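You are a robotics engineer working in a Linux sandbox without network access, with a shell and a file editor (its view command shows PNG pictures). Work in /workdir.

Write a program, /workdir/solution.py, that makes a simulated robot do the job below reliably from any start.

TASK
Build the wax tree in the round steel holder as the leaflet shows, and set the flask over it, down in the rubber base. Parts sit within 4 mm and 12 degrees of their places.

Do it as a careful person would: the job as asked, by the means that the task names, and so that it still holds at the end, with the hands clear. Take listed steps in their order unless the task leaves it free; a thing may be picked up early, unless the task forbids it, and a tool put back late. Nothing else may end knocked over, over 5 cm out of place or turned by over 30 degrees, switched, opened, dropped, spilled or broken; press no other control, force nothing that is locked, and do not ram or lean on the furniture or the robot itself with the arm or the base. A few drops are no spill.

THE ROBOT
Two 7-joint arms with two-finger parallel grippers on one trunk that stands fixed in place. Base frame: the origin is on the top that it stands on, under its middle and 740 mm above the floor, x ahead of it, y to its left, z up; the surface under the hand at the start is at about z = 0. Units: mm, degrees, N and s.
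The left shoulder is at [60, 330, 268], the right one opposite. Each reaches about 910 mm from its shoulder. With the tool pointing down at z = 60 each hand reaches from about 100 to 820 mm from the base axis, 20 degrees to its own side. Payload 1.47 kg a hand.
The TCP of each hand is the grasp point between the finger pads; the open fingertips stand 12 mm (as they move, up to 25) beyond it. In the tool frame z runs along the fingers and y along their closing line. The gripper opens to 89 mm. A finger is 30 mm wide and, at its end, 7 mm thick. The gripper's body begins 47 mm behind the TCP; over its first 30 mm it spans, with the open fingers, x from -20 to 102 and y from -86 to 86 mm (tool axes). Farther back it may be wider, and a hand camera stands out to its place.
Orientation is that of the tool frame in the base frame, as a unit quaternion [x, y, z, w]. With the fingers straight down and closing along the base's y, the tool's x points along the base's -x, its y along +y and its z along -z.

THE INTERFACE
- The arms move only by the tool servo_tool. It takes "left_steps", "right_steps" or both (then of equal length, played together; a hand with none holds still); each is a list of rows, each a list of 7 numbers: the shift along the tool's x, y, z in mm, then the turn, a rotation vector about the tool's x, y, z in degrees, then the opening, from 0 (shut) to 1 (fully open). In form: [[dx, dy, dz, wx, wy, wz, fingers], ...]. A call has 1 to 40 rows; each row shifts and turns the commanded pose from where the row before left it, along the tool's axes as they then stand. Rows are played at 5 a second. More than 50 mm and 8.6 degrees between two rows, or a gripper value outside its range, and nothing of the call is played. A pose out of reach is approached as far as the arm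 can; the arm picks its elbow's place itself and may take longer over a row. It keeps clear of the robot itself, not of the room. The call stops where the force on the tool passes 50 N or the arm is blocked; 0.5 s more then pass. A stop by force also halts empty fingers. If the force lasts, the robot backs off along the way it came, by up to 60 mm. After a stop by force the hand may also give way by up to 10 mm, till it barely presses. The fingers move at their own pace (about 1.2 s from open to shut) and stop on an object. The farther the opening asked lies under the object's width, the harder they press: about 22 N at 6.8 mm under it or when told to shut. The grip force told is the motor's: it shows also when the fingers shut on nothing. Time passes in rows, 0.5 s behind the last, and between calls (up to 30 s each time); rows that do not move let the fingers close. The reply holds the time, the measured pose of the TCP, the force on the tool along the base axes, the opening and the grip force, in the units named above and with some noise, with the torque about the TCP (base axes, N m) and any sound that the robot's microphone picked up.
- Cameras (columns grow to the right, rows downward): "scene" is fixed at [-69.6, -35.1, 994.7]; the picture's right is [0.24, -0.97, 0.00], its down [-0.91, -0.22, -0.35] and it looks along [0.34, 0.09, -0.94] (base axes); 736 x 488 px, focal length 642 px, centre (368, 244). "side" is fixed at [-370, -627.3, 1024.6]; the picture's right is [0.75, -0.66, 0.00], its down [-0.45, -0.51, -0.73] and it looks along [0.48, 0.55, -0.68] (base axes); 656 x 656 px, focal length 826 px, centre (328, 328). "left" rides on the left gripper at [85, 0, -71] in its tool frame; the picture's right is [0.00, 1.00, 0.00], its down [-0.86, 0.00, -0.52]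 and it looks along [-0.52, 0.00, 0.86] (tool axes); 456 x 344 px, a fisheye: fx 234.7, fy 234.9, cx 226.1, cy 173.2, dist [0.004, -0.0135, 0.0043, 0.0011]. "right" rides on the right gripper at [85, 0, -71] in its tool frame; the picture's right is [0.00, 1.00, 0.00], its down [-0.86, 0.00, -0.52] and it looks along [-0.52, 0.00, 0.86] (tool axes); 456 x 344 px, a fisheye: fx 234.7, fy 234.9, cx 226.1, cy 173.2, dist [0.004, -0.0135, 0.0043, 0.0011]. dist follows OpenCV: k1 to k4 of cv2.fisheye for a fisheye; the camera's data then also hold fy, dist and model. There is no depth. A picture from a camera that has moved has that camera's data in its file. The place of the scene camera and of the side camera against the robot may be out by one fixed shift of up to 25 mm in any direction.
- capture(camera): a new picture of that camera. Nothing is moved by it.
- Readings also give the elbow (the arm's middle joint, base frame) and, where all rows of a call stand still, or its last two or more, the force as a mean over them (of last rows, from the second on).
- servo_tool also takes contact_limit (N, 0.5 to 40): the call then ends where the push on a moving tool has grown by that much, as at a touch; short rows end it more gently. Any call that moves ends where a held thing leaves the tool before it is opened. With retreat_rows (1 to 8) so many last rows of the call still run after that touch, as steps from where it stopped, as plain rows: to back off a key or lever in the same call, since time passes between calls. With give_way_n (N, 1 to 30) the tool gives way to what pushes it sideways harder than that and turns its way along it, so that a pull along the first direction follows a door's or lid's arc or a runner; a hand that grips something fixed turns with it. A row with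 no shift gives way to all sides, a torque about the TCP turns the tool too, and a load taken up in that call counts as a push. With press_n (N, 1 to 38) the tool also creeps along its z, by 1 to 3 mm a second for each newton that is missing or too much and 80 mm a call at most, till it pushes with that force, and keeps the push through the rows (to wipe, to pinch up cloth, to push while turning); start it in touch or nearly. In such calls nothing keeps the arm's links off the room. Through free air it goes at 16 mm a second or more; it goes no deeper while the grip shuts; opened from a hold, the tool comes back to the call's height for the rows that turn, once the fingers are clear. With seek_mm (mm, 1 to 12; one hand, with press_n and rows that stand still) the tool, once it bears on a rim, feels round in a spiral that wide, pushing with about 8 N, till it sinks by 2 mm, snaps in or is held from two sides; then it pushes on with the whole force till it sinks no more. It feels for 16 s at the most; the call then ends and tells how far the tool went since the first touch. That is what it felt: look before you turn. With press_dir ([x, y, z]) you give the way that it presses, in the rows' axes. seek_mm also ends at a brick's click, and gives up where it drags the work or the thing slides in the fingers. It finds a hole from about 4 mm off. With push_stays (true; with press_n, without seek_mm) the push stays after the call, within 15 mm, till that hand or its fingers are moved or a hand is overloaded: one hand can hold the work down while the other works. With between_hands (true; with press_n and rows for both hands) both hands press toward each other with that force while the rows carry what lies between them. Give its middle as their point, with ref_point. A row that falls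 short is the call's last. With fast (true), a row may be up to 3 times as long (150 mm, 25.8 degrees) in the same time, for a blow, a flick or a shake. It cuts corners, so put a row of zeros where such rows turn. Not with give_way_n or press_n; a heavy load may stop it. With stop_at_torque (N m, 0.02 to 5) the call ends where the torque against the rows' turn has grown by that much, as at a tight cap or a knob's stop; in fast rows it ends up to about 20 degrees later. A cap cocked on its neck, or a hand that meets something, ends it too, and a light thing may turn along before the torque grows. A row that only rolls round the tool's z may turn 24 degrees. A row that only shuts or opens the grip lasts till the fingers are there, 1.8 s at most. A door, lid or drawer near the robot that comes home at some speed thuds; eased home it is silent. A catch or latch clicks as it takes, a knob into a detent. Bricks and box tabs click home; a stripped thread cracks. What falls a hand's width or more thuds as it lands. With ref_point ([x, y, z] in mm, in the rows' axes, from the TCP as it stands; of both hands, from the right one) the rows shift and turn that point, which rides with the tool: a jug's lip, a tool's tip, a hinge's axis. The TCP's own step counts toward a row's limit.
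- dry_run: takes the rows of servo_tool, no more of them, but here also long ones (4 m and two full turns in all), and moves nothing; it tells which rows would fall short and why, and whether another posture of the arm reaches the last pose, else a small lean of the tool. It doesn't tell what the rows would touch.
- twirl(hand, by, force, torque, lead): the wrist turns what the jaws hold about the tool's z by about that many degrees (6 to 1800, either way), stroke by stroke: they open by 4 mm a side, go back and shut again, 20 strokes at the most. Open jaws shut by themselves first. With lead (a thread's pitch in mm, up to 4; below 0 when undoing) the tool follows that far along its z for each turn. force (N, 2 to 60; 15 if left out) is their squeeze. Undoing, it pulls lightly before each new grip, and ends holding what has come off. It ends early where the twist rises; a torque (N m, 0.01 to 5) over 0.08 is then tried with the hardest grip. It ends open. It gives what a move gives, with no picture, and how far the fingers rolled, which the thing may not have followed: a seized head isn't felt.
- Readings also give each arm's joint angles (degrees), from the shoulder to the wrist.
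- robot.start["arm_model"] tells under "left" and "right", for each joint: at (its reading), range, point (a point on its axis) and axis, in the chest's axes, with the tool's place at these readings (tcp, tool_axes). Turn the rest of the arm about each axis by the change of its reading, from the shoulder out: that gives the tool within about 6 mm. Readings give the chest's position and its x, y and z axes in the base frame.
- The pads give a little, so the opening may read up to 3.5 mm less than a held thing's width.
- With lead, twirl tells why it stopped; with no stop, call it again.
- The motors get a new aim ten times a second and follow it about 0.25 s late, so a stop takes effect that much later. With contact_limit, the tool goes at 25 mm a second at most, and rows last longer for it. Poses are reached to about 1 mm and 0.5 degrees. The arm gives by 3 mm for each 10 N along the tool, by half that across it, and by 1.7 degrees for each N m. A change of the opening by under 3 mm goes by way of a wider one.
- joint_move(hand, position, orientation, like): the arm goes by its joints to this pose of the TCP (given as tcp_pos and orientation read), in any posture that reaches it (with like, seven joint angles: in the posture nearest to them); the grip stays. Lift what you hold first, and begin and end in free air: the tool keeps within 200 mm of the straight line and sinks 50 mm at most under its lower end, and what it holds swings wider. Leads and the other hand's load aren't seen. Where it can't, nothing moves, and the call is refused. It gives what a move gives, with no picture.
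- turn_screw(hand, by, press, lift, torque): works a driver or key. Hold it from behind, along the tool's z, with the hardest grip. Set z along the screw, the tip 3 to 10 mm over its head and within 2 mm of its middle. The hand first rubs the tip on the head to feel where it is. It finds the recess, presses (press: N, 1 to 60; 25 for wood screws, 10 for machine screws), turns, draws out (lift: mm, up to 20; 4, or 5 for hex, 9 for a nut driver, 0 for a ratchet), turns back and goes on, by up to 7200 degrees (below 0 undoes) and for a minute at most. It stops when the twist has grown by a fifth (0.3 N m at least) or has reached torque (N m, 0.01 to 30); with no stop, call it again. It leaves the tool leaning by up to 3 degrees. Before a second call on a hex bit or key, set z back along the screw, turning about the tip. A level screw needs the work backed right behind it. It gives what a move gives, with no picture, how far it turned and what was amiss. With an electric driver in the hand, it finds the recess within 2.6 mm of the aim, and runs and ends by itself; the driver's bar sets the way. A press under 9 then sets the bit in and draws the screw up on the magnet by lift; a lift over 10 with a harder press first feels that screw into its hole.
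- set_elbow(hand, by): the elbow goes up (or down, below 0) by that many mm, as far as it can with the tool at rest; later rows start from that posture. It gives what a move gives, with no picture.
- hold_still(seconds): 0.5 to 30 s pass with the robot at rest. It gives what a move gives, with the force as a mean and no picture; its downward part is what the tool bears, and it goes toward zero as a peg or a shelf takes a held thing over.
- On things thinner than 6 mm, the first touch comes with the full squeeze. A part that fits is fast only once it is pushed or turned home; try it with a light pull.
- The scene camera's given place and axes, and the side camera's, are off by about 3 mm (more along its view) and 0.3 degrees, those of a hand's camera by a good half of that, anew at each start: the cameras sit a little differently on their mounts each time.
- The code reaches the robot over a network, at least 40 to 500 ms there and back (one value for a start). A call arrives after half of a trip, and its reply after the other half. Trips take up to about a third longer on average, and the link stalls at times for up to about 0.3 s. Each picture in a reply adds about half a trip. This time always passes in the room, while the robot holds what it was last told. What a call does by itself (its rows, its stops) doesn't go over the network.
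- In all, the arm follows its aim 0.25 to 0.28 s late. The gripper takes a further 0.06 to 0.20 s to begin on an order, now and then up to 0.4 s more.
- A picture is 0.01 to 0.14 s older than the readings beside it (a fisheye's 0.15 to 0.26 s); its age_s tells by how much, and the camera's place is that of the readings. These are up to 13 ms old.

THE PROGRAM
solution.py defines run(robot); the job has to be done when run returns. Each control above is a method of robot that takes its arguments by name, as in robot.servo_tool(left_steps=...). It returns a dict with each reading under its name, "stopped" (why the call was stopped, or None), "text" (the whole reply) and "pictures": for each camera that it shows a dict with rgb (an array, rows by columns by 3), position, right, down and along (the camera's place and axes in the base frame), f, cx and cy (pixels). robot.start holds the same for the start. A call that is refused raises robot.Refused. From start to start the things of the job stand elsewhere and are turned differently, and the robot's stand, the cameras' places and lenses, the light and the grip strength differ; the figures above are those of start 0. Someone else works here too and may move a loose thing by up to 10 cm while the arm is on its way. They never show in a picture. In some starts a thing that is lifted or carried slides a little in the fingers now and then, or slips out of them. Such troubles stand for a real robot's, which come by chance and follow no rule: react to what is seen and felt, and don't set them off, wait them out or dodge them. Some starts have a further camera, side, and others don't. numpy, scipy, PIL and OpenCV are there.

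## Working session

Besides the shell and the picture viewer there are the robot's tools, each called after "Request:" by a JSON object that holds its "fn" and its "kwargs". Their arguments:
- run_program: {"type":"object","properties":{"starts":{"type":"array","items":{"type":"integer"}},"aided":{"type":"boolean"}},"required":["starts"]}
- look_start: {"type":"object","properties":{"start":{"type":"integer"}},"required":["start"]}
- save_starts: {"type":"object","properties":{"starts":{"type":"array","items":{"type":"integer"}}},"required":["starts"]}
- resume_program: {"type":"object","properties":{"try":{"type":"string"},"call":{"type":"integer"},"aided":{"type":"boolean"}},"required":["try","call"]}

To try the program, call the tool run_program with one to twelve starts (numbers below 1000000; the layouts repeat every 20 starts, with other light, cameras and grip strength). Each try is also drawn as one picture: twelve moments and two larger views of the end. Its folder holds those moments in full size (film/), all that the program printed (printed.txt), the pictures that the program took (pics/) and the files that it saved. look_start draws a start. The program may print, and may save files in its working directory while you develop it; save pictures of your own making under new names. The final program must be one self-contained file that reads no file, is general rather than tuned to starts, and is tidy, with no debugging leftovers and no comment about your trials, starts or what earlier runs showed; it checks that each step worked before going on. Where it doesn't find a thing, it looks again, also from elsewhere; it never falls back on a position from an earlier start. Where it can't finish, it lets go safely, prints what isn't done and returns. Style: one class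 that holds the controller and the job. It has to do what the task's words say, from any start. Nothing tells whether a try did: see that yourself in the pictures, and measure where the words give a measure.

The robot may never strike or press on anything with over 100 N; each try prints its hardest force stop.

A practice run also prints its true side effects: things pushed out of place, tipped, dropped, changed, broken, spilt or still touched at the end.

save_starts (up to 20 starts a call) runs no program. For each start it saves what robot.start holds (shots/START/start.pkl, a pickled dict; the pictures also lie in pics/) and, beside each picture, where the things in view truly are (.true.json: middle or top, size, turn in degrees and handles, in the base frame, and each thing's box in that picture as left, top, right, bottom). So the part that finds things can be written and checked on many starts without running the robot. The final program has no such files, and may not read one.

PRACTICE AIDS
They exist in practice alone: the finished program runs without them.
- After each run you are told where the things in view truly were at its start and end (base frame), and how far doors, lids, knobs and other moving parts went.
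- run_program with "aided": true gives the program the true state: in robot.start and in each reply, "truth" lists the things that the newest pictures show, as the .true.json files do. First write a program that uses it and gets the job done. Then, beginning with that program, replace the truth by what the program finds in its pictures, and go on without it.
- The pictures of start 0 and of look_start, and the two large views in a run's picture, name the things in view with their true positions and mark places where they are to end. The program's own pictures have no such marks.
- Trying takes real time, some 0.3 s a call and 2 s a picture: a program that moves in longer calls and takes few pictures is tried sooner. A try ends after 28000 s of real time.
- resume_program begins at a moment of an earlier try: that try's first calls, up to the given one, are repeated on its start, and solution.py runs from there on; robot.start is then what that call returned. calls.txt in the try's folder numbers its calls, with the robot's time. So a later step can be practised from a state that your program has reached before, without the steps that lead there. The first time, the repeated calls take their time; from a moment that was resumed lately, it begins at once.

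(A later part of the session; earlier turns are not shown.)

```bash
cd /workdir && cat src/2_shapes.py src/2b_holds.py src/7_plan.py
```

```text
# ---------------------------------------------------------------- the things

def circle(r, z, x=0.0, n=24):
    a = np.linspace(0, 2 * np.pi, n, endpoint=False)
    return np.stack([x + r * np.cos(a), r * np.sin(a), np.full(n, z)], 1)


def lathe(profile, x=0.0, n=20):
    return np.concatenate([circle(r, z, x, n) for r, z in profile])


def turned_skin(profile, step, x=0.0):
    """Points on the surface that a profile of (radius, height) sweeps out."""
    rings = []
    for a, b in zip(profile, profile[1:]):
        for r, z in np.linspace(a, b, int(norm(np.subtract(a, b)) / step) + 2):
            rings.append(circle(r, z, x, int(2 * np.pi * r / step) + 1))
    return np.concatenate(rings)


def box_skin(low, high, step):
    """Points on the top and the sides of a box."""
    axes = [np.linspace(a, b, int((b - a) / step) + 2) for a, b in zip(low, high)]
    P = np.stack(np.meshgrid(*axes), -1).reshape(-1, 3)
    return P[(P[:, :2] == low[:2]).any(1) | (P == high).any(1)]


def shape(colour, hulls, skin, middle, period=0, rims=()):
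    """A model: convex pieces, surface points, the height of its middle, its turn symmetry."""
    ends = np.cumsum([0] + [len(piece) for piece in (*hulls, *rims)])
    pieces = [np.arange(a, b) for a, b in zip(ends, ends[1:])]
    points = np.concatenate([*hulls, *rims])
    boxes = np.concatenate([bounds(np.concatenate(part)) for part in (hulls[:-1], hulls[-1:]) if part])
    return SimpleNamespace(
        colour=colour, points=points, boxes=boxes + [[-1], [1]], hulls=pieces[:len(hulls)], rims=pieces[len(hulls):],
        skin=np.concatenate(skin), middle=middle * Z, period=period,
        size=norm(points - middle * Z, axis=1).max(), height=points[:, 2].max())


def trunk_shape(length):
    pin = [(2.7, 0), (3.5, 0.8), (3.5, length - 0.8), (2.7, length)]
    body = [(5.95, 7.8), (5.95, length - 7.8)]
    skin = turned_skin(pin[:2] + body + pin[2:] + [(0, length)], 2.5)
    return shape("red", [lathe(pin), lathe(body)], [skin], length / 2)


def runner_shape():
    hub, socket = [(7.5, 0), (7.5, 18)], [(5.15, 0), (5.15, 10.6)]
    arm = lathe([(2.85, 5), (2.85, 26)], n=8)[:, ::-1] + 2.45 * Z
    hulls, skin = [lathe(hub)], [turned_skin(hub + [(4, 18)], 3)]
    for R in rz(72 * np.arange(5)):
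        hulls += [lathe(socket, SOCKET_CIRCLE) @ R.T, arm @ R.T]
        skin += [turned_skin(socket + [(3, 10.6)], 3, SOCKET_CIRCLE) @ R.T,
                 box_skin((9, -2, 2.5), (23, 2, 5.3), 4) @ R.T]
    return shape("red", hulls, skin, 6, period=72)


def ring_cut(kind, a):
    """A ring's outer radius and half width at an angle from its top."""
    return [np.interp(abs(a), [0, 15, 30, 45, 60, 90, 180], row) for row in RINGS[kind][2:]]


def ring_shape(kind, colour):
    """A ring in the plane y = 0, on a stem."""
    (centre, inner, _, _), cuts = RINGS[kind], []
    for a in np.linspace(-180, 180, 25):
        r, w = ring_cut(kind, a)
        cut = [(0, s * y, z) for s in (1, -1)
               for y, z in ((w - 0.4, inner), (w, (inner + r) / 2), (w - 1.2, r))]
        cuts.append(cut @ ry(a).T + centre * Z)
    stem = [(1.3, 0), (2, 0.7), (2, centre - inner - 0.5)]
    hulls = [np.concatenate(cuts[k:k + 2]) for k in range(24)] + [lathe(stem, n=10)]
    return shape(colour, hulls, cuts + [turned_skin(stem, 2.5)], centre, period=180)


def heart_shape():
    pin, collar = [(2.7, 0), (3.4, 0.7), (3.4, 8)], [(4.9, 7.8), (4.9, 9.3), (3.4, 15)]
    hulls = [lathe(pin), lathe(collar)]
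    for side in (1, -1):
        lobe = np.vstack([circle(5.93, 0, 5.9 * side, 16)[:, [0, 2, 1]] + 30.1 * Z,
                          [(2.5, 0, 16), (-2.5, 0, 16)]])
        hulls.append(np.vstack([lobe + 2.9 * Y, lobe - 2.9 * Y]))
    skin = hulls[2:] + [turned_skin(pin + collar, 2.5), box_skin((-6, -2.9, 22), (6, 2.9, 33), 3)]
    return shape("purple", hulls, skin, 22, period=180)


def rack_shape(x, y):
    box = (-x, -y, 0), (x, y, 14.2)
    return shape("wood", [corners(box)], [box_skin(*box, 3.5)], 14, period=180)


def holder_shape():
    lug = (-11, -83.6, 0), (11, 83.6, 4.6)
    skin = [turned_skin([(63.8, 0), (63.8, 10.1), (58.5, 10.1), (57, 4), (0, 4)], 3),
            box_skin(*lug, 3.5)]
    skin += [turned_skin([(4.5, 7), (0, 7)], 3) + 74 * side * Y for side in (1, -1)]
    return shape("steel", [lathe([(63.8, 0), (63.8, 10.1)], n=72), corners(lug)], skin, 7, 180)


def base_shape():
    profile = [(55.9, 0), (55.9, 19), (51, 19), (51, 5), (8, 5), (8, 16), (4, 16)]
    return shape("black", [lathe(profile[:2], n=72)], [turned_skin(profile, 4)], 10)


def flask_shape():
    wall = [(50, 0), (50, 130)]
    skin = [turned_skin(wall, 5), circle(48, 130, n=60)]
    return shape("grey", [lathe(wall, n=72)], skin, 65, rims=[circle(49, 130, n=72)])


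SOCKET_CIRCLE = 29.0
# The rings: height of the centre, inner radius, and outer radii and half widths from top to stem.
RINGS = {"signet": (27, 9.55, [13.3, 13.9, 14.2, 13.5, 12.3, 11.6, 11.25], [5.25, 5.1, 4.8, 4.1, 3.3, 2.5, 2.4]),
         "band": (26.5, 9, [11.6] * 7, [4.4] * 7)}
SHAPES = {
    "holder": holder_shape(), "base": base_shape(), "flask": flask_shape(),
    "rack": rack_shape(39.2, 101), "block": rack_shape(24.5, 61),
    "short trunk": trunk_shape(27), "long trunk": trunk_shape(45),
    "runner": runner_shape(), "heart": heart_shape(),
    "signet": ring_shape("signet", "olive"), "band": ring_shape("band", "blue")}
COUNTS = {kind: 1 for kind in SHAPES} | {"signet": 5, "band": 5, "runner": 2}
ROUND = {"holder": (63.8, 10), "base": (55.9, 19), "flask": (49, 130)}
# What the flask hides, and a runner of what lies under it.
SCREENS = {"flask": np.array([[(-47, -47, 0), (47, 47, 130)]]), "runner": np.array([[(-27, -27, 0), (27, 27, 10)]])}
# The lean of each part's axis when it lies on its side.
LYING = {"signet": 85, "band": 90, "heart": 95, "short trunk": 90, "long trunk": 90}
# How far a fit may shift and turn a thing: at rest, in any attitude, on its pin, rocking on its pin.
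FLAT, FREE = [4, 4, 0.01, 0.01, 0.01, 10], [3, 3, 3, 10, 10, 10]
SEATED, ROCKING = [1, 1, 0.01, 0.01, 0.01, 6], [1, 1, 0.3, 6, 6, 6]
# The same between the pads, which close along y: held by flat or tapered faces, round the axis, by its edges.
BY_FACES, BY_TAPER = [2, 0.15, 2, 0.3, 2, 0.3], [2, 0.5, 2, 3, 4, 1]
BY_SHAFT, BY_EDGES = [2, 0.15, 2, 0.3, 2, 8], [2, 0.5, 2, 3, 6, 3]
# Where the small wooden block is screwed down, from the holder.
BLOCK_PLACE = np.array([55.2, 164.8, 0])
# The mouths of the rack's holes, and the height at which a ring stands in one.
RACK_HOLES, IN_RACK = np.array([(x, y, 14.2) for x in (-20, 20) for y in range(-80, 81, 40)]), 6.3


def new_thing(kind, T, fixed=False):
    return SimpleNamespace(kind=kind, T=T, fixed=fixed, score=0, leans=False, vague=False, views=[], hold=None)


def middle_of(thing):
    return apply(thing.T, SHAPES[thing.kind].middle)


def skin_of(thing):
    return apply(thing.T, SHAPES[thing.kind].skin)



# ---------------------------------------------------------------- grips and seats

# How exactly a hold controls its part: to move it aside, to set it in a firm hole, in a loose socket.
ROUGH, FAIR, EXACT = range(3)


def hold(frame, tilt, width, below, gap, slack, grade, cost=0):
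    """A way to grip a part. The frame lies at the point to be gripped, z up, y along the closing line.

    The fingers reach `below` under that point; tilted, they do so with one corner. The result's
    grip is the part's pose in the tool frame.
    """
    R, a = tool_axes(0, tilt), np.radians(abs(tilt))
    inset = below / (np.sin(a) + np.cos(a))
    contact = np.array([np.sign(tilt) * (15 - inset), 0, finger_reach(width) - inset])
    return SimpleNamespace(grip=inv(frame @ pose(R, -R @ contact)), contact=contact, width=width,
                           opening=width + 2 * gap, slack=slack, grade=grade, cost=cost)


def upright_holds(tips, width, gap, yaw_step=180, slack=BY_SHAFT):
    return [hold(pose(rz(yaw), (tips + 6) * Z), tilt, width, 6, gap, slack, EXACT, 2 * abs(tilt))
            for yaw in range(0, 360, yaw_step) for tilt in (0, 22, -22, 38, -38)]


def lying_frames(height):
    for up, along in itertools.product((Y, -Y), (Z, -Z)):
        yield pose(np.array([along, np.cross(up, along), up]).T, height * Z)


def lying_holds(height, width, below):
    return [hold(frame, tilt, width, below, 3, BY_EDGES, FAIR, 30 + abs(abs(tilt) - 45))
            for frame in lying_frames(height) for tilt in (0, 25, -25, 35, -35, 45, -45, 55, -55, 62, -62)]


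def ring_holds(kind):
    """Holds for a lying ring: across it, askew across it, by its stem, or by its wall."""
    centre, inner, _, _ = RINGS[kind]
    holds = lying_holds(centre + 0.2, 23.2, 3.4)
    for frame, way, tilt in itertools.product(lying_frames(centre), (25, -25), (0, 40, -40)):
        holds.append(hold(frame @ pose(rz(way)), tilt, 23.5, 3.2, 3, BY_EDGES, ROUGH, 60))
    for frame, tilt in itertools.product(lying_frames(7), (32, -32, 45, -45, 58, -58)):
        holds.append(hold(frame, tilt, 4, 1.4, 3, BY_EDGES, ROUGH, 130))
    for a, up, along in itertools.product((0, 45, -45, 90, -90, 130, -130), (Y, -Y), (X, -X)):
        outer, half_width = ring_cut(kind, a)
        point = (inner - 0.9 + outer) / 2 * Z + (half_width - 2) * up
        frame = pose(ry(a), centre * Z) @ pose(np.array([along, np.cross(up, along), up]).T, point)
        holds += [hold(frame, tilt, outer - inner + 0.9, 2, 2.6, BY_EDGES, ROUGH, 110 + 2 * abs(abs(tilt) - 45))
                  for tilt in (33, -33, 45, -45, 58, -58)]
    skin = SHAPES[kind].skin
    return [grasp for grasp in holds if box_gaps(hand_boxes(grasp.opening), apply(grasp.grip, skin)).min() > 0.8]


# Seen from the side, a held part appears this much farther from the hand's own camera than it is.
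GAUGE_OFFSET = np.array([0.3, 0, -0.45])
# The opening of an empty hand that hovers over its work: wide enough to look between the fingers.
LOOKING = 50
# After so many setbacks a part is put down and gripped anew; after so many seconds the job is given up.
HOPELESS, PATIENCE = 4, 5000
# How far the flask is lifted to clear the tree.
OVER_TREE = 140
# Where both hands work most easily, and how far a part is drawn that lies too close to something.
MAT_MIDDLE, DRAG = np.array([330, 30, 0]), 40
HOLDS = {
    "base": upright_holds(7, 16, 5, 30),
    "short trunk": upright_holds(10, 11.9, 4, 30) + lying_holds(14, 11.9, 4.5),
    "long trunk": upright_holds(32, 11.9, 3, 18) + lying_holds(34, 11.9, 4.5),
    "runner": upright_holds(8.5, 14.5, 2.75, 18),
    "heart": upright_holds(27.4, 5.8, 3, slack=BY_FACES) + lying_holds(30, 23.6, 2.6),
    "signet": upright_holds(31, 10.5, 2.5, slack=BY_TAPER) + ring_holds("signet"),
    "band": upright_holds(24, 8.8, 3, slack=BY_FACES) + ring_holds("band"),
    "flask": [hold(pose(rz(yaw)) @ pose(p=(0, 47.8 * side, 106)), 0, 4.4, 6, 4, BY_EDGES, EXACT)
              for yaw in range(0, 360, 18) for side in (1, -1)]}


def new_seat(name, kind, on, height, depth, yaw=None, radius=0):
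    """A part's place on another: its height there, how deep it goes in, its turn, its distance from the axis."""
    return SimpleNamespace(name=name, kind=kind, on=on, height=height, depth=depth, yaw=yaw, radius=radius)


def ring_seats(kind, runner):
    """The sockets in an order that keeps the loose runner in balance."""
    return [new_seat(f"{kind} {k + 1}", kind, runner, 2.6, 8, yaw, SOCKET_CIRCLE)
            for k, yaw in enumerate((36, 180, -36, 108, -108))]


SEATS = [new_seat("rubber base", "base", "holder", 4, 6),
         new_seat("short trunk", "short trunk", "rubber base", 9.3, 7),
         new_seat("lower runner", "runner", "short trunk", 19.2, 7.8, 180),
         *ring_seats("signet", "lower runner"),
         new_seat("long trunk", "long trunk", "lower runner", 10.2, 7.8),
         new_seat("upper runner", "runner", "long trunk", 37.2, 7.8, 180),
         *ring_seats("band", "upper runner"),
         new_seat("heart", "heart", "upper runner", 10.2, 7.8, 90),
         new_seat("flask", "flask", "rubber base", 5, 14)]
# After each stage the tree is checked, since the next one closes it in.
STAGES = SEATS[:8], SEATS[8:-1], SEATS[-1:]
# Where a part's foot is tried, from the aimed place, when it lands on the rim of its hole.
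PROBES = [0 * X, *(1.3 * rz(a) @ X for a in (0, 180, 120, 300, 60, 240))]


def new_goal(T, cost, grade=ROUGH, depth=0, seat=None, rise=55):
    """A pose for a part: on the mat, in a hole of some depth, or in its seat."""
    outward = rz(seat.yaw) @ X if seat and seat.radius else 0 * X
    return SimpleNamespace(T=T, cost=cost, grade=grade, depth=depth, seat=seat, rise=rise, outward=outward)

    # ------------------------------------------------------------ choosing grips

    def place_of(self, seat):
        """Where a part's foot belongs, on its support as that now stands."""
        way = seat.yaw + self.bearing(seat.on) if seat.radius else 0
        return self.tree[seat.on].T[:3, 3] + rz(way) @ [seat.radius, 0, seat.height]

    def yaw_error(self, seat, T):
        return 0 if seat.yaw is None else wrap(heading(T[:, 0]) - seat.yaw, SHAPES[seat.kind].period)

    def seat_goals(self, seat):
        """The poses in which a part may go into its seat. The heart can be turned afterwards."""
        step = {"runner": 72, "flask": 18, "long trunk": 18}.get(seat.kind, 180 if seat.radius else 30)
        poses = [pose(rz((seat.yaw or 0) + yaw), self.place_of(seat)) for yaw in range(0, 360, step)]
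        return [new_goal(T, 90 * (abs(self.yaw_error(seat, T)) > 1), EXACT if seat.radius else FAIR,
                         seat.depth, seat, OVER_TREE if seat.kind == "flask" else 55) for T in poses]

    def rack_goals(self, thing):
        """Poses well down in the free holes of the rack, where a ring can be gripped anew from above."""
        room, goals = self.room_without(thing), []
        room = cKDTree(room[room[:, 2] > 15.5, :2])
        for hole in self.holes if thing.kind in RINGS else ():
            free = room.query(hole[:2])[0]
            cost = 0.15 * norm(hole - [330, 100, 0]) + 4 * max(0, 28 - free) + max(0, 150 - norm(hole))
            if free > 17:
                goals += [new_goal(pose(rz(yaw), hole - 5.2 * Z), cost, FAIR, 5.2) for yaw in range(0, 360, 30)]
        return goals

    def table_goals(self, thing):
        """Poses just over free spots of the mat, from where the thing is easily taken up again."""
        model, room = SHAPES[thing.kind], self.room_without(thing)
        spots = np.stack(np.meshgrid(np.arange(190.0, 500, 15), np.arange(-300.0, 420, 15), [0]), -1)
        spots = spots.reshape(-1, 3)
        free = cKDTree(room[:, :2]).query(spots[:, :2])[0] - model.size
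        cost = 0.2 * norm(spots - MAT_MIDDLE, axis=1) + 3 * np.maximum(0, 45 - free)
        cost[(free < 15) | (norm(spots - self.holder, axis=1) < 85 + model.size)] = np.inf
        leans = [0] * (thing.kind not in RINGS)
        leans += [LYING[thing.kind], -LYING[thing.kind]] if thing.kind in LYING else []
        goals, known = [], {}
        attitudes = [rx(lean) for lean in leans] + [DOWN @ thing.T[:3, :3]] * (thing.hold is not None)
        for _ in range(5):
            k = cost.argmin()
            for (n, R), yaw in itertools.product(enumerate(attitudes), range(0, 360, 30) if cost[k] < np.inf else ()):
                T = self.resting(thing.kind, rz(yaw) @ R, spots[k])
                extra = 900 if n == len(leans) else leans[n] and self.righting_cost(thing.kind, T, room, known)
                extra += 200 * any(alike(T, A, 30, 25) for A in self.awkward)
                goals.append(new_goal(shifted(T, 3 * Z), cost[k] + extra))
            cost[norm(spots - spots[k], axis=1) < 90] = np.inf
        return goals

    def righting_cost(self, kind, T, room, known):
        """How hard it is to grip a lying part so that it can be set upright."""
        holds = [grasp for grasp in HOLDS[kind] if grasp.grade == FAIR and grasp.cost == 30
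                 and grasp.grip[2, 2] < 0 and T[2, :3] @ grasp.grip[2, :3] < 0]
        ways = [self.access(hand, T @ inv(grasp.grip), grasp.opening, room, 55, known)
                for grasp in holds for hand in HANDS]
        return min((way.cost for way in ways if way), default=500)

    def goal_sets(self, part, seat):
        """Where a part may go, the most useful places first."""
        if part.kind == seat.kind and all(stray is part for stray in self.strays(seat)):
            yield self.seat_goals(seat)
        yield self.rack_goals(part)
        yield self.table_goals(part)

    @staticmethod
    def way_out(T):
        """The steepest direction along the pads."""
        way = Z - T[:3, 1] * T[2, 1]
        return way / norm(way)

    def tightness(self, T, opening, room, rise):
        """What the lack of room costs when the hand comes down to T; infinite where it would touch."""
        boxes, way = hand_boxes(opening), self.way_out(T)
        spare = np.where(np.arange(len(boxes)) < 4, 0, 2.5)
        if (self.hand_gaps(T, boxes, room) <= spare).any():
            return np.inf
        gap = min((self.hand_gaps(shifted(T, up * way), boxes, room) - spare).min()
                  for up in (3, *range(15, rise, 20)))
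        gap = min(gap, self.hand_gaps(shifted(T, rise * way), hand_boxes(LOOKING), room).min() - 4)
        return 12 * max(0, 3.5 - gap) ** 2 if gap > 0.3 else np.inf

    def access(self, hand, T, opening, room, rise, known):
        """The postures at and above a tool pose, with their cost; `known` keeps earlier answers."""
        key = (opening, rise, (T.round(2) + 0).tobytes())
        if key not in known:
            known[key] = self.tightness(T, opening, room, rise)
        if (hand, key) not in known:
            known[hand, key] = self.approach(hand, T, opening, rise, known[key]) if known[key] < np.inf else None
        return known[hand, key]

    def approach(self, hand, T, opening, rise, extra):
        """Close to its own foot the arm hovers a little behind the pose. Poses that have failed are shunned."""
        failures = [F for by, F in self.failed if by == hand and alike(F, T, 30, 181)]
        repeats = sum(alike(F, T, 12, 15) for F in failures)
        extra += 30 * len(failures) + 100 * repeats + 80 * (rise < 55)
        found = list(zip(*self.postures(hand, T, opening)))[:20:4] if repeats < 2 else ()
        for back, (q, cost) in itertools.product((0, 24), found):
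            above = self.posture_near(hand, shifted(T, (rise - 0.7 * back) * self.way_out(T) - back * T[:3, 2]), q)
            gap = 0 if above is None else self.arm_gaps(hand, above, PARKED, LOOKING)[0]
            if gap > 0:
                return SimpleNamespace(at=q, above=above, rise=rise, cost=cost + extra + back + 2 * max(0, 20 - gap))
        return None

    def best_goal(self, hand, grasp, grip, goals, known):
        """The cheapest goal for a part that is held so, as (cost, goal, access), or None.

        At a socket the camera should be over the runner.
        """
        best = None
        for goal in sorted(goals, key=lambda goal: goal.cost):
            T = goal.T @ inv(grip)
            cost = goal.cost + 150 * (T[:3, 0] @ goal.outward > 0)
            if T[2, 2] < -0.35 and grasp.grade >= goal.grade and (best is None or cost + 50 < best[0]):
                way = self.access(hand, T, grasp.opening, self.room, goal.rise, known)
                if way and (best is None or cost + way.cost < best[0]):
                    best = cost + way.cost, goal, way
        return best

    def plan(self, thing, goals):
        """The cheapest hand and hold that bring a thing to one of the goals, or None."""
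        best, lowest, room, tried, known = None, np.inf, self.room_without(thing), {}, {}
        least = min(goal.cost for goal in goals) + 35
        rise = OVER_TREE if thing.kind == "flask" and norm(thing.T[:2, 3] - self.holder[:2]) < 50 else 55
        for grasp, hand in itertools.product(sorted(HOLDS[thing.kind], key=lambda grasp: grasp.cost), HANDS):
            T = thing.T @ inv(grasp.grip)
            if T[2, 2] > -0.35 or abs(T[2, 1]) > 0.6 or grasp.cost + 35 + least > lowest or all(
                    grasp.grade < goal.grade or goal.T[2, :3] @ grasp.grip[2, :3] > -0.35 for goal in goals):
                continue
            way = self.access(hand, T, grasp.opening, room, rise, tried)
            if not way and grasp.grade == ROUGH:
                way = self.access(hand, T, grasp.opening, room, 35, tried)
            if way and grasp.cost + way.cost + least < lowest:
                placing = self.best_goal(hand, grasp, grasp.grip, goals, known)
                if placing and grasp.cost + way.cost + placing[0] < lowest:
                    lowest = grasp.cost + way.cost + placing[0]
                    best = SimpleNamespace(thing=thing, hand=hand, hold=grasp, way=way, goal=placing[1], cost=lowest)
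        return best

    def plan_turn(self, part, goal):
        """The cheapest hand and hold that turn a part in its seat without a change of posture, or None."""
        room, known, moves = self.room_without(part), {}, []
        for grasp, hand in itertools.product(HOLDS[part.kind], HANDS):
            start, end = part.T @ inv(grasp.grip), goal @ inv(grasp.grip)
            way = start[2, 2] < -0.99 and self.access(hand, start, grasp.opening, room, 55, known)
            if way:
                roll = wrap(heading(part.T[:, 0]) - heading(goal[:, 0])) * MIRROR[hand][1, 1]
                q = self.posture_near(hand, end, way.at + roll * np.eye(7)[6])
                if q is not None and abs(q[6]) < 165:
                    cost = way.cost + 40 * self.is_parked(hand) + 0.3 * abs(q[6])
                    moves.append(SimpleNamespace(thing=part, hand=hand, hold=grasp, way=way, cost=cost))
        return min(moves, key=lambda move: move.cost, default=None)


    def plan_drag(self, thing):
        """Where a fingertip can be set on a lying part to draw it into the open, or None."""
        room, skin, known, moves = self.room_without(thing), skin_of(thing), {}, []
        others = cKDTree(room[room[:, 2] > skin[:, 2].min() + 1.5, :2])
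        top = np.array([*middle_of(thing)[:2], skin[:, 2].max()])
        for way in rz(np.arange(0, 360, 20)) @ X:
            free = [others.query((skin + far * way)[:, :2])[0].min() for far in (0, 4, 10, 20, 30, DRAG)]
            if min(free) > min(free[0], 2) - 0.5:
                cost = 0.2 * norm(top + DRAG * way - MAT_MIDDLE) - min(free[-1], 50)
                moves.append((cost + self.random.uniform(0, 6), DRAG * way))
        for _, shift in sorted(moves, key=lambda move: move[0])[:4]:
            options = []
            for hand, yaw, tilt in itertools.product(HANDS, range(0, 360, 30), (0, 30, -30, 50, -50)):
                touch = hold(inv(thing.T) @ pose(rz(yaw), top), tilt, 0, 0, 0, BY_EDGES, ROUGH)
                T = thing.T @ inv(touch.grip)
                ways = [self.access(hand, shifted(T, by), 0, room, 35, known) for by in (0, shift)]
                if all(ways) and abs(ways[0].at - ways[1].at).max() < 30:
                    options.append(SimpleNamespace(thing=thing, hand=hand, hold=touch, way=ways[0], shift=shift,
                                                   cost=ways[0].cost + ways[1].cost))
            if options:
                return min(options, key=lambda option: option.cost)
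        return None
```

```bash
cd /workdir && cat src/3_vision.py; cat job.py
```

```text
# ---------------------------------------------------------------- pictures

# The colours of the things as ratios to the colour of the mat.
COLOURS = {"red": (1.05, 0.35, 0.37), "purple": (0.76, 0.45, 0.95), "blue": (0.41, 0.72, 1.08),
           "olive": (0.56, 0.49, 0.37), "black": (0.43, 0.35, 0.41), "wood": (1.4, 0.95, 0.78)}
# Places of the cameras for an overview of the mat, with the hand's yaw and tilt.
STATIONS = {"right": [(370, -20, 330, 180, -10), (440, -70, 270, 180, -15), (440, -260, 270, 150, -15),
                      (290, -270, 270, 180, 0), (230, -130, 270, 180, 5)],
            "left": [(230, 110, 270, 180, 5), (300, 300, 270, 180, 5), (340, 400, 270, -140, -10),
                     (490, 380, 420, 180, -30), (440, 320, 270, -170, -15), (440, 120, 270, 180, -15),
                     (400, 200, 400, -150, -10)]}


def given_camera(picture):
    u, _, vt = np.linalg.svd(np.array([picture["right"], picture["down"], picture["along"]]).T)
    return pose(u @ vt, picture["position"])


def make_view(picture, hand, camera, screens):
    """A picture with its camera; screens are the poses and boxes of the hands that may hide things."""
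    rgb = np.asarray(picture["rgb"], np.float32)
    smooth = cv2.GaussianBlur(rgb, (0, 0), 2)[::4, ::4].reshape(-1, 3)
    smooth = smooth[smooth.min(1) > 25]
    green = smooth[:, 1] ** 2 / (smooth[:, 0] * smooth[:, 2])
    mat = np.median(smooth[green > np.percentile(green, 80)], axis=0)
    return SimpleNamespace(
        hand=hand, screens=screens, camera=camera, maps={}, open=None,
        focal=np.array([picture["f"], picture["fy"]]), dist=tuple(picture["dist"]),
        centre=np.array([picture["cx"], picture["cy"]]), colour=(rgb / mat).astype(np.float32))


def seen_from(view, T):
    """The same view in the frame to which T leads."""
    screens = [(T @ S, boxes) for S, boxes in view.screens]
    return SimpleNamespace(**vars(view) | {"camera": T @ view.camera, "screens": screens})


def behind(view, T, boxes):
    """The same view without what these boxes hide."""
    return SimpleNamespace(**vars(view) | {"screens": [*view.screens, (T, boxes)], "open": None})


def stretch(view, t):
    (k1, k2, k3, k4), s = view.dist, t * t
    return 1 + s * (k1 + s * (k2 + s * (k3 + s * k4)))


def project(view, points):
    P = (points - view.camera[:3, 3]) @ view.camera[:3, :3]
    r = np.hypot(P[..., :1], P[..., 1:2]) + 1e-9
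    t = np.minimum(np.arctan2(r, P[..., 2:]), 1.5)
    return view.centre + view.focal * P[..., :2] * (t * stretch(view, t) / r)


def sight_lines(view, pixels):
    xy = (np.asarray(pixels, float) - view.centre) / view.focal
    t = d = norm(xy, axis=-1, keepdims=True) + 1e-9
    for _ in range(5):
        t = d / stretch(view, t)
    return np.concatenate([xy / d * np.sin(t), np.cos(t)], -1) @ view.camera[:3, :3].T


def at_height(view, pixel, z):
    eye, line = view.camera[:3, 3], sight_lines(view, pixel)
    return eye + line * (z - eye[2]) / min(line[2], -0.05)


def sample(image, pixels, how=cv2.INTER_LINEAR):
    pixels = np.asarray(pixels, np.float32)
    return cv2.remap(image, pixels[..., 0], pixels[..., 1], how)


def hidden(eye, points, T, boxes):
    """Which points lie behind boxes that stand at T."""
    lines = T[:3, :3].T @ (points - eye).T + 1e-9
    low, high = (boxes - (eye - T[:3, 3]) @ T[:3, :3]).transpose(1, 2, 0)[..., None] / lines[:, None]
    enter, leave = np.minimum(low, high).max(0), np.maximum(low, high).min(0)
    return ((enter < leave) & (enter > 0) & (enter < 1)).any(0)


def in_sight(view, points, screens=()):
    """Which points lie inside the picture with nothing of the robot before them."""
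    pixels = project(view, points)
    seen = ((pixels > 4) & (pixels < np.array(view.colour.shape[1::-1]) - 5)).all(1)
    seen &= norm(pixels - view.centre, axis=1) < 228
    for screen in (*view.screens, *screens):
        seen &= ~hidden(view.camera[:3, 3], points, *screen)
    return seen


def open_area(view):
    """The pixels that show the table rather than a hand."""
    if view.open is None:
        height, width = view.colour.shape[:2]
        pixels = np.stack(np.meshgrid(np.arange(2, width, 4), np.arange(2, height, 4)), -1)
        lines = sight_lines(view, pixels.reshape(-1, 2))
        far = view.camera[:3, 3] + lines * view.camera[2, 3] / np.maximum(-lines[:, 2:], 0.2)
        seen = in_sight(view, far).reshape(pixels.shape[:2]).astype(np.uint8)
        view.open = cv2.resize(cv2.erode(seen, np.ones((3, 3))), (width, height)) > 0
    return view.open


def silhouette(model, pixels, margin):
    """The model's area in four times the picture's fineness, its corner, and the hulls' borders."""
    corner = np.floor(pixels.min(0)) - margin
    width, height = (np.ceil(pixels.max(0)) + margin + 1 - corner).astype(int)
    mask, borders = np.zeros((4 * height, 4 * width), np.uint8), []
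    fine = np.round(((pixels - corner) * 4 + 1.5) * 16).astype(np.int32)
    for hull in model.hulls:
        borders.append(hull[cv2.convexHull(fine[hull], returnPoints=False)[:, 0]])
        cv2.fillConvexPoly(mask, fine[borders[-1]], 1, cv2.LINE_8, 4)
    return mask, corner, borders


def outline(view, model, T):
    """Model points on the visible outline, and the outward direction in the picture at each."""
    pixels = project(view, apply(T, model.points))
    mask, corner, borders = silhouette(model, pixels, 4)
    a = np.concatenate(borders + model.rims)
    b = np.concatenate([np.append(k[1:], k[0]) for k in borders + model.rims])
    sides = pixels[b] - pixels[a]
    lengths = norm(sides, axis=1) + 1e-9
    way = np.concatenate([[0], np.cumsum(lengths)])
    stops = np.arange(0.75, way[-1], 1.5)
    k = np.searchsorted(way, stops) - 1
    share = ((stops - way[k]) / lengths[k])[:, None]
    normals = sides[k, ::-1] * [1, -1] / lengths[k, None]
    outer = np.ones(len(k), bool)
    for out in (0.6, 2):
        probe = (pixels[a[k]] + sides[k] * share + out * normals - corner) * 4 + 2
        outer &= mask[probe[:, 1].astype(int), probe[:, 0].astype(int)] == 0
    outer |= k >= sum(map(len, borders))
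    points = (model.points[a[k]] * (1 - share) + model.points[b[k]] * share)[outer]
    seen = in_sight(view, apply(T, points))
    return points[seen], normals[outer][seen]


def edge_offsets(view, pixels, normals, reach, colour):
    """How far along each normal the picture shows the thing's edge, and how clearly."""
    s = np.arange(-reach - 2, reach + 2.1, 0.5)
    profiles = sample(view.colour, pixels[:, None] + s[:, None] * normals[:, None], cv2.INTER_CUBIC)
    slopes = 2 * gaussian_filter1d(profiles, 1.2, axis=1, order=1)
    if colour in COLOURS:
        contrast = profiles[:, -4:].mean(1) - COLOURS[colour]
        slope = np.einsum("nsc,nc->ns", slopes, contrast) / (norm(contrast, axis=1)[:, None] + 0.15)
    elif colour == "steel" and reach >= 3:
        # Bare metal has many edges of light; only its border with the mat is one of hue.
        green = np.log(profiles.clip(0.05)) @ [-0.5, 1, -0.5]
        slope = 4 * gaussian_filter1d(green, 1.6, axis=1, order=1)
    else:
        slope = norm(slopes, axis=2)
    k = (slope * np.exp(-0.5 * (s / reach) ** 2))[:, 4:-4].argmax(1) + 4
    rows = np.arange(len(k))
    for _ in range(2):
        k += (slope[rows, k + 1] > slope[rows, k]).astype(int) - (slope[rows, k - 1] > slope[rows, k])
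    before, peak, after = slope[rows, k - 1], slope[rows, k], slope[rows, k + 1]
    bend = np.minimum(before - 2 * peak + after, -1e-6)
    return s[k] + 0.5 * np.clip(0.5 * (before - after) / bend, -1, 1), np.clip(peak / 0.1, 0, 1) ** 2


def edge_equations(view, thing, reach):
    """Linear equations for a shift and turn of the thing and of the camera, from its edges."""
    model = SHAPES[thing.kind]
    points, normals = outline(view, model, thing.T)
    if len(points) < 12:
        return None
    P = apply(thing.T, points)
    pixels = project(view, P)
    offsets, weights = edge_offsets(view, pixels, normals, reach, model.colour)
    G = ((project(view, P + 0.1 * np.eye(3)[:, None]) - pixels) * normals).sum(2).T / 0.1
    by_thing = np.hstack([G, np.radians(np.cross(P - apply(thing.T, model.middle), G))])
    G, P = G @ view.camera[:3, :3], apply(inv(view.camera), P)
    return by_thing, -np.hstack([G, np.radians(np.cross(P, G))]), offsets, weights


def fit(things, views, slacks, reaches=(3, 2, 1.5, 1.5), cameras=()):
    """Moves the things, each within its slack, so that their outlines meet the pictures' edges.

    The mounts of the named cameras are fitted too; their corrections are returned.
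    """
    slack = np.concatenate([*slacks, *[[1.5] * 3 + [0.2] * 3] * len(cameras)])
    moved, mounts = np.zeros(len(slack)), {hand: np.eye(4) for hand in cameras}
    for reach in reaches:
        blocks = []
        for (k, thing), view in itertools.product(enumerate(things), views):
            equations = edge_equations(view, thing, reach)
            if equations:
                J = np.zeros((len(equations[2]), len(slack) // 6, 6))
                J[:, k] = equations[0]
                if view.hand in cameras:
                    J[:, len(things) + cameras.index(view.hand)] = equations[1]
                blocks.append((J.reshape(len(J), -1), *equations[2:]))
        if not blocks:
            break
        J, offsets, weights = map(np.concatenate, zip(*blocks))
        step = np.zeros(len(slack))
        for _ in range(4):
            w = weights / (1 + ((offsets - J @ step) / (reach / 3)) ** 2) / (reach / 2) ** 2
            step = np.linalg.solve(J.T * w @ J + np.diag(slack ** -2.0),
                                   J.T @ (w * offsets) - moved / slack ** 2)
        moved += step
        steps = step.reshape(-1, 2, 3)
        for thing, (shift, spin) in zip(things, steps):
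            middle = apply(thing.T, SHAPES[thing.kind].middle)
            thing.T = pose(turn(spin), middle + shift) @ shifted(thing.T, -middle)
        for hand, (shift, spin) in zip(cameras, steps[len(things):]):
            mounts[hand] = mounts[hand] @ pose(turn(spin), shift)
            for view in views:
                if view.hand == hand:
                    view.camera = view.camera @ pose(turn(spin), shift)
    return mounts


def agreement(views, thing):
    """The share of the thing's outline that lies on clear edges."""
    found = [e for e in (edge_equations(view, thing, 1.5) for view in views) if e]
    return np.mean([np.mean(e[3] * np.exp(-e[2] ** 2)) for e in found] or [0])


def best_fit(kind, starts, views, slack):
    """The pose that the views give a thing; the later starting poses serve where the first fits badly."""
    trials = []
    for T in starts:
        trial = new_thing(kind, T)
        fit([trial], views, [slack], (4, 3, 2, 1.5, 1.5))
        trials.append((agreement(views, trial) - 0.1 * bool(trials), trial.T))
        if trials[0][0] > 0.5:
            break
    return max(trials, key=lambda trial: trial[0])[1]


def turns_of(thing):
    """Starting poses for a fit: a runner may have spun on its axis."""
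    return [thing.T @ pose(rz(a)) for a in (0, 12, -12, 24, -24, 36)[:6 if thing.kind == "runner" else 1]]


def colour_map(view, colour):
    """For each pixel how far it shows the colour, from 0 to 1."""
    if not view.maps:
        red, green, blue = cv2.split(np.log(cv2.GaussianBlur(view.colour, (0, 0), 0.6) + 0.06))
        yellow = 0.585 * (red - green) - 0.81 * (blue - green)
        pink = 0.81 * (red - green) + 0.585 * (blue - green)
        olive, dark = (cv2.morphologyEx(cv2.GaussianBlur(m, (0, 0), 0.5), cv2.MORPH_TOPHAT,
                                        np.ones((19, 19))) for m in (np.maximum(yellow, -0.02), -blue))
        warm = ((yellow > 0.25) & (pink > 0.12) & (green > -1.5)).astype(np.uint8)
        warm = cv2.dilate(cv2.erode(warm, np.ones((3, 3))), np.ones((9, 9)))
        neutral = (0.2 - abs(yellow)) / 0.08
        tests = {
            "olive": [(olive - 0.025) / 0.07, (dark - 0.05) / 0.2, (0.3 - 0.24 * warm - pink) / 0.06,
                      (green + 2.1) / 0.4],
            "red": [(pink - 0.28) / 0.2, yellow / 0.15, (red + 1.8) / 0.3],
            "purple": [(pink - 0.28) / 0.2, -yellow / 0.1, (blue + 1.6) / 0.3],
            "blue": [(-yellow - 0.1) / 0.2, (0.3 - pink) / 0.2, (blue + 1.6) / 0.3],
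            "wood": [(yellow - 0.15) / 0.1, (pink - 0.03) / 0.08, (0.45 - pink) / 0.1],
            "black": [(pink - 0.03) / 0.1, (-0.2 - green) / 0.2, (0.4 - pink) / 0.1],
            "steel": [np.maximum(pink - 0.1, blue / 3 - 0.15) / 0.08, neutral, (green + 0.6) / 0.3],
            "grey": [pink / 0.06, neutral, (0.2 - green) / 0.3]}
        view.maps = {name: np.clip(np.min(test, axis=0), 0, 1).astype(np.float32)
                     for name, test in tests.items()}
        rubber = ((abs(yellow) < 0.07) & (pink > 0.13) & (green < -0.6) & (green > -1.6)).astype(np.uint8)
        rubber = cv2.dilate(cv2.erode(rubber, np.ones((5, 5))), np.ones((35, 35))) > 0
        lit = np.min([(yellow - 0.13) / 0.06, (0.09 - pink) / 0.04, (green + 0.6) / 0.2], axis=0)
        by_hue = np.minimum((yellow - 0.06) / 0.08, (0.14 - 0.06 * warm * (green > -0.5) - pink) / 0.06)
        view.maps["olive"] = np.where(rubber, by_hue, np.maximum(view.maps["olive"], lit)).clip(0, 1).astype(np.float32)
    return view.maps[colour]


def find_circles(views, radius, z):
    """The likeliest centres of a level circle of edges."""
    grid = np.stack(np.meshgrid(np.arange(-20.0, 700, 2.5), np.arange(-480.0, 600, 2.5), [z]), -1)[:, :, 0]
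    dy, dx = np.mgrid[-30:31, -30:31] * 2.5
    ring = np.exp(-0.5 * ((np.hypot(dx, dy) - radius) / 2.5) ** 2)
    ring, twice = ring / ring.sum(), 2 * np.arctan2(dy, dx)
    sums = np.zeros((3, *grid.shape[:2]))
    for view in views:
        pixels = project(view, grid)
        image = cv2.GaussianBlur(sample(np.log(view.colour + 0.1), pixels), (0, 0), 0.8)
        valid = sample(open_area(view).astype(np.float32), pixels) > 0.99
        valid &= norm(grid - view.camera[:3, 3], axis=2) < 2.5 * (view.camera[2, 3] - z)
        gy, gx = np.gradient(image, axis=(0, 1))
        xx, xy, yy = (np.einsum("ijc,ijc->ij", a, b) for a, b in ((gx, gx), (gx, gy), (gy, gy)))
        sums += valid * np.array([xx - yy, 2 * xy, xx + yy + 0.003]) / (xx + yy + 0.003)
    votes = cv2.filter2D(sums[0], -1, ring * np.cos(twice)) + cv2.filter2D(sums[1], -1, ring * np.sin(twice))
    votes /= cv2.filter2D(sums[2], -1, ring) + 0.7
    peaks = (votes == cv2.dilate(votes, np.ones((15, 15)))) & (votes > 0.1)
    return grid[peaks][np.argsort(-votes[peaks])[:5]] * [1, 1, 0]


def likeness(view, kind, T, search=1):
    """How well a thing's area and its colour in the picture agree, and the pose where they do best."""
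    model = SHAPES[kind]
    mask, corner, _ = silhouette(model, project(view, apply(T, model.points)), 4)
    area = cv2.resize(mask.astype(np.float32), None, fx=0.25, fy=0.25, interpolation=cv2.INTER_AREA)
    around = cv2.dilate((area > 0.2).astype(np.float32), np.ones((3, 3)), iterations=3)
    area = cv2.GaussianBlur(area, (0, 0), 0.8)
    size = np.array(area.shape[::-1]) + 2 * search
    window = cv2.warpAffine(colour_map(view, model.colour), np.c_[np.eye(2), search - corner], size)
    both = cv2.matchTemplate(window, area, cv2.TM_CCORR)
    score = 2 * both / (cv2.matchTemplate(window ** 2, around, cv2.TM_CCORR) + (area ** 2).sum())
    _, best, _, at = cv2.minMaxLoc(score)
    middle = apply(T, model.middle)
    return best, shifted(T, at_height(view, project(view, middle) + at - search, middle[2]) - middle)


def score_of(views, kind, T):
    return np.mean([likeness(view, kind, T)[0] for view in views[:3]])


def likely_poses(kind, place, views, count=8):
    """The poses near a place, out of all attitudes, that look most like a part in several views."""
    model, trials = SHAPES[kind], []
    for lean in np.arange(0, 181, 22.5):
        yaws = np.linspace(0, 360, int(16 * np.sin(np.radians(lean))) + 1, endpoint=False)
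        for yaw, spin in itertools.product(yaws, np.arange(0, model.period or 1, 30)):
            T = pose(rz(yaw) @ rx(lean) @ rz(spin), place) @ pose(p=-model.middle)
            scores, poses = zip(*(likeness(view, kind, T, 18) for view in views))
            eyes = np.array([view.camera[:3, 3] for view in views])
            lines = np.array([apply(found, model.middle) for found in poses]) - eyes
            across = np.eye(3) - np.einsum("ni,nj,n->nij", lines, lines, norm(lines, axis=1) ** -2)
            point = np.linalg.solve(across.sum(0), np.einsum("nij,nj->i", across, eyes))
            miss = norm(np.einsum("nij,nj->ni", across, point - eyes), axis=1).mean()
            trials.append((np.mean(scores) - 0.02 * miss, shifted(T, point - place)))
    return [T for _, T in sorted(trials, key=lambda trial: -trial[0])[:count]]


def dark_spot(view, place, reach):
    """The middle of the small hole near a place on a level face, or None."""
    steps = np.arange(-reach - 6, reach + 6.1, 0.25)
    grid = place + np.stack(np.meshgrid(steps, steps, [0]), -1)[:, :, 0]
    image = np.log(sample(view.colour[..., 0], project(view, grid), cv2.INTER_CUBIC).clip(0) + 0.1)
    depth = (cv2.GaussianBlur(image, (0, 0), 14) - cv2.GaussianBlur(image, (0, 0), 6))[24:-24, 24:-24]
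    _, best, _, (column, row) = cv2.minMaxLoc(depth)
    spot, smooth = grid[row + 24, column + 24], cv2.GaussianBlur(image, (0, 0), 3)
    round_about = sample(smooth, circle(20, 0, n=12)[None, :, :2] + [column + 24, row + 24])
    alone = np.sort(round_about[0])[1] > smooth[row + 24, column + 24] + 0.15
    return spot if best > 0.1 and alone and abs(spot - place).max() < reach else None


def covered(view, things, margin=0):
    """The pixels on which the things appear."""
    mask = np.zeros(view.colour.shape[:2], np.uint8)
    for thing in things:
        model = SHAPES[thing.kind]
        pixels = np.round(project(view, apply(thing.T, model.points))).astype(np.int32)
        for hull in model.hulls:
            cv2.fillConvexPoly(mask, cv2.convexHull(pixels[hull]), 1)
    return cv2.dilate(mask, np.ones((2 * margin + 1,) * 2)) > 0


import glob,pickle,sys,time as _t
exec(open('/workdir/data.py').read())
exec(''.join(open(f).read() for f in sorted(glob.glob('/workdir/src/[4-9]_*.py'))))
def job(st):
    if isinstance(st,str): st=pickle.load(open(st,'rb'))
    if not isinstance(st,dict): st=vars(st)
    j=WaxTreeJob.__new__(WaxTreeJob);j.lost={};j.awkward=[];j.leaflet=183;j.vain_searches=0;vars(j).update(st);[(vars(t).setdefault("hold",None),vars(t).setdefault("vague",False)) for t in j.things];j.random=np.random.default_rng(0);j.trail={h:[] for h in HANDS};j.furnish(j.holder);return j
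```

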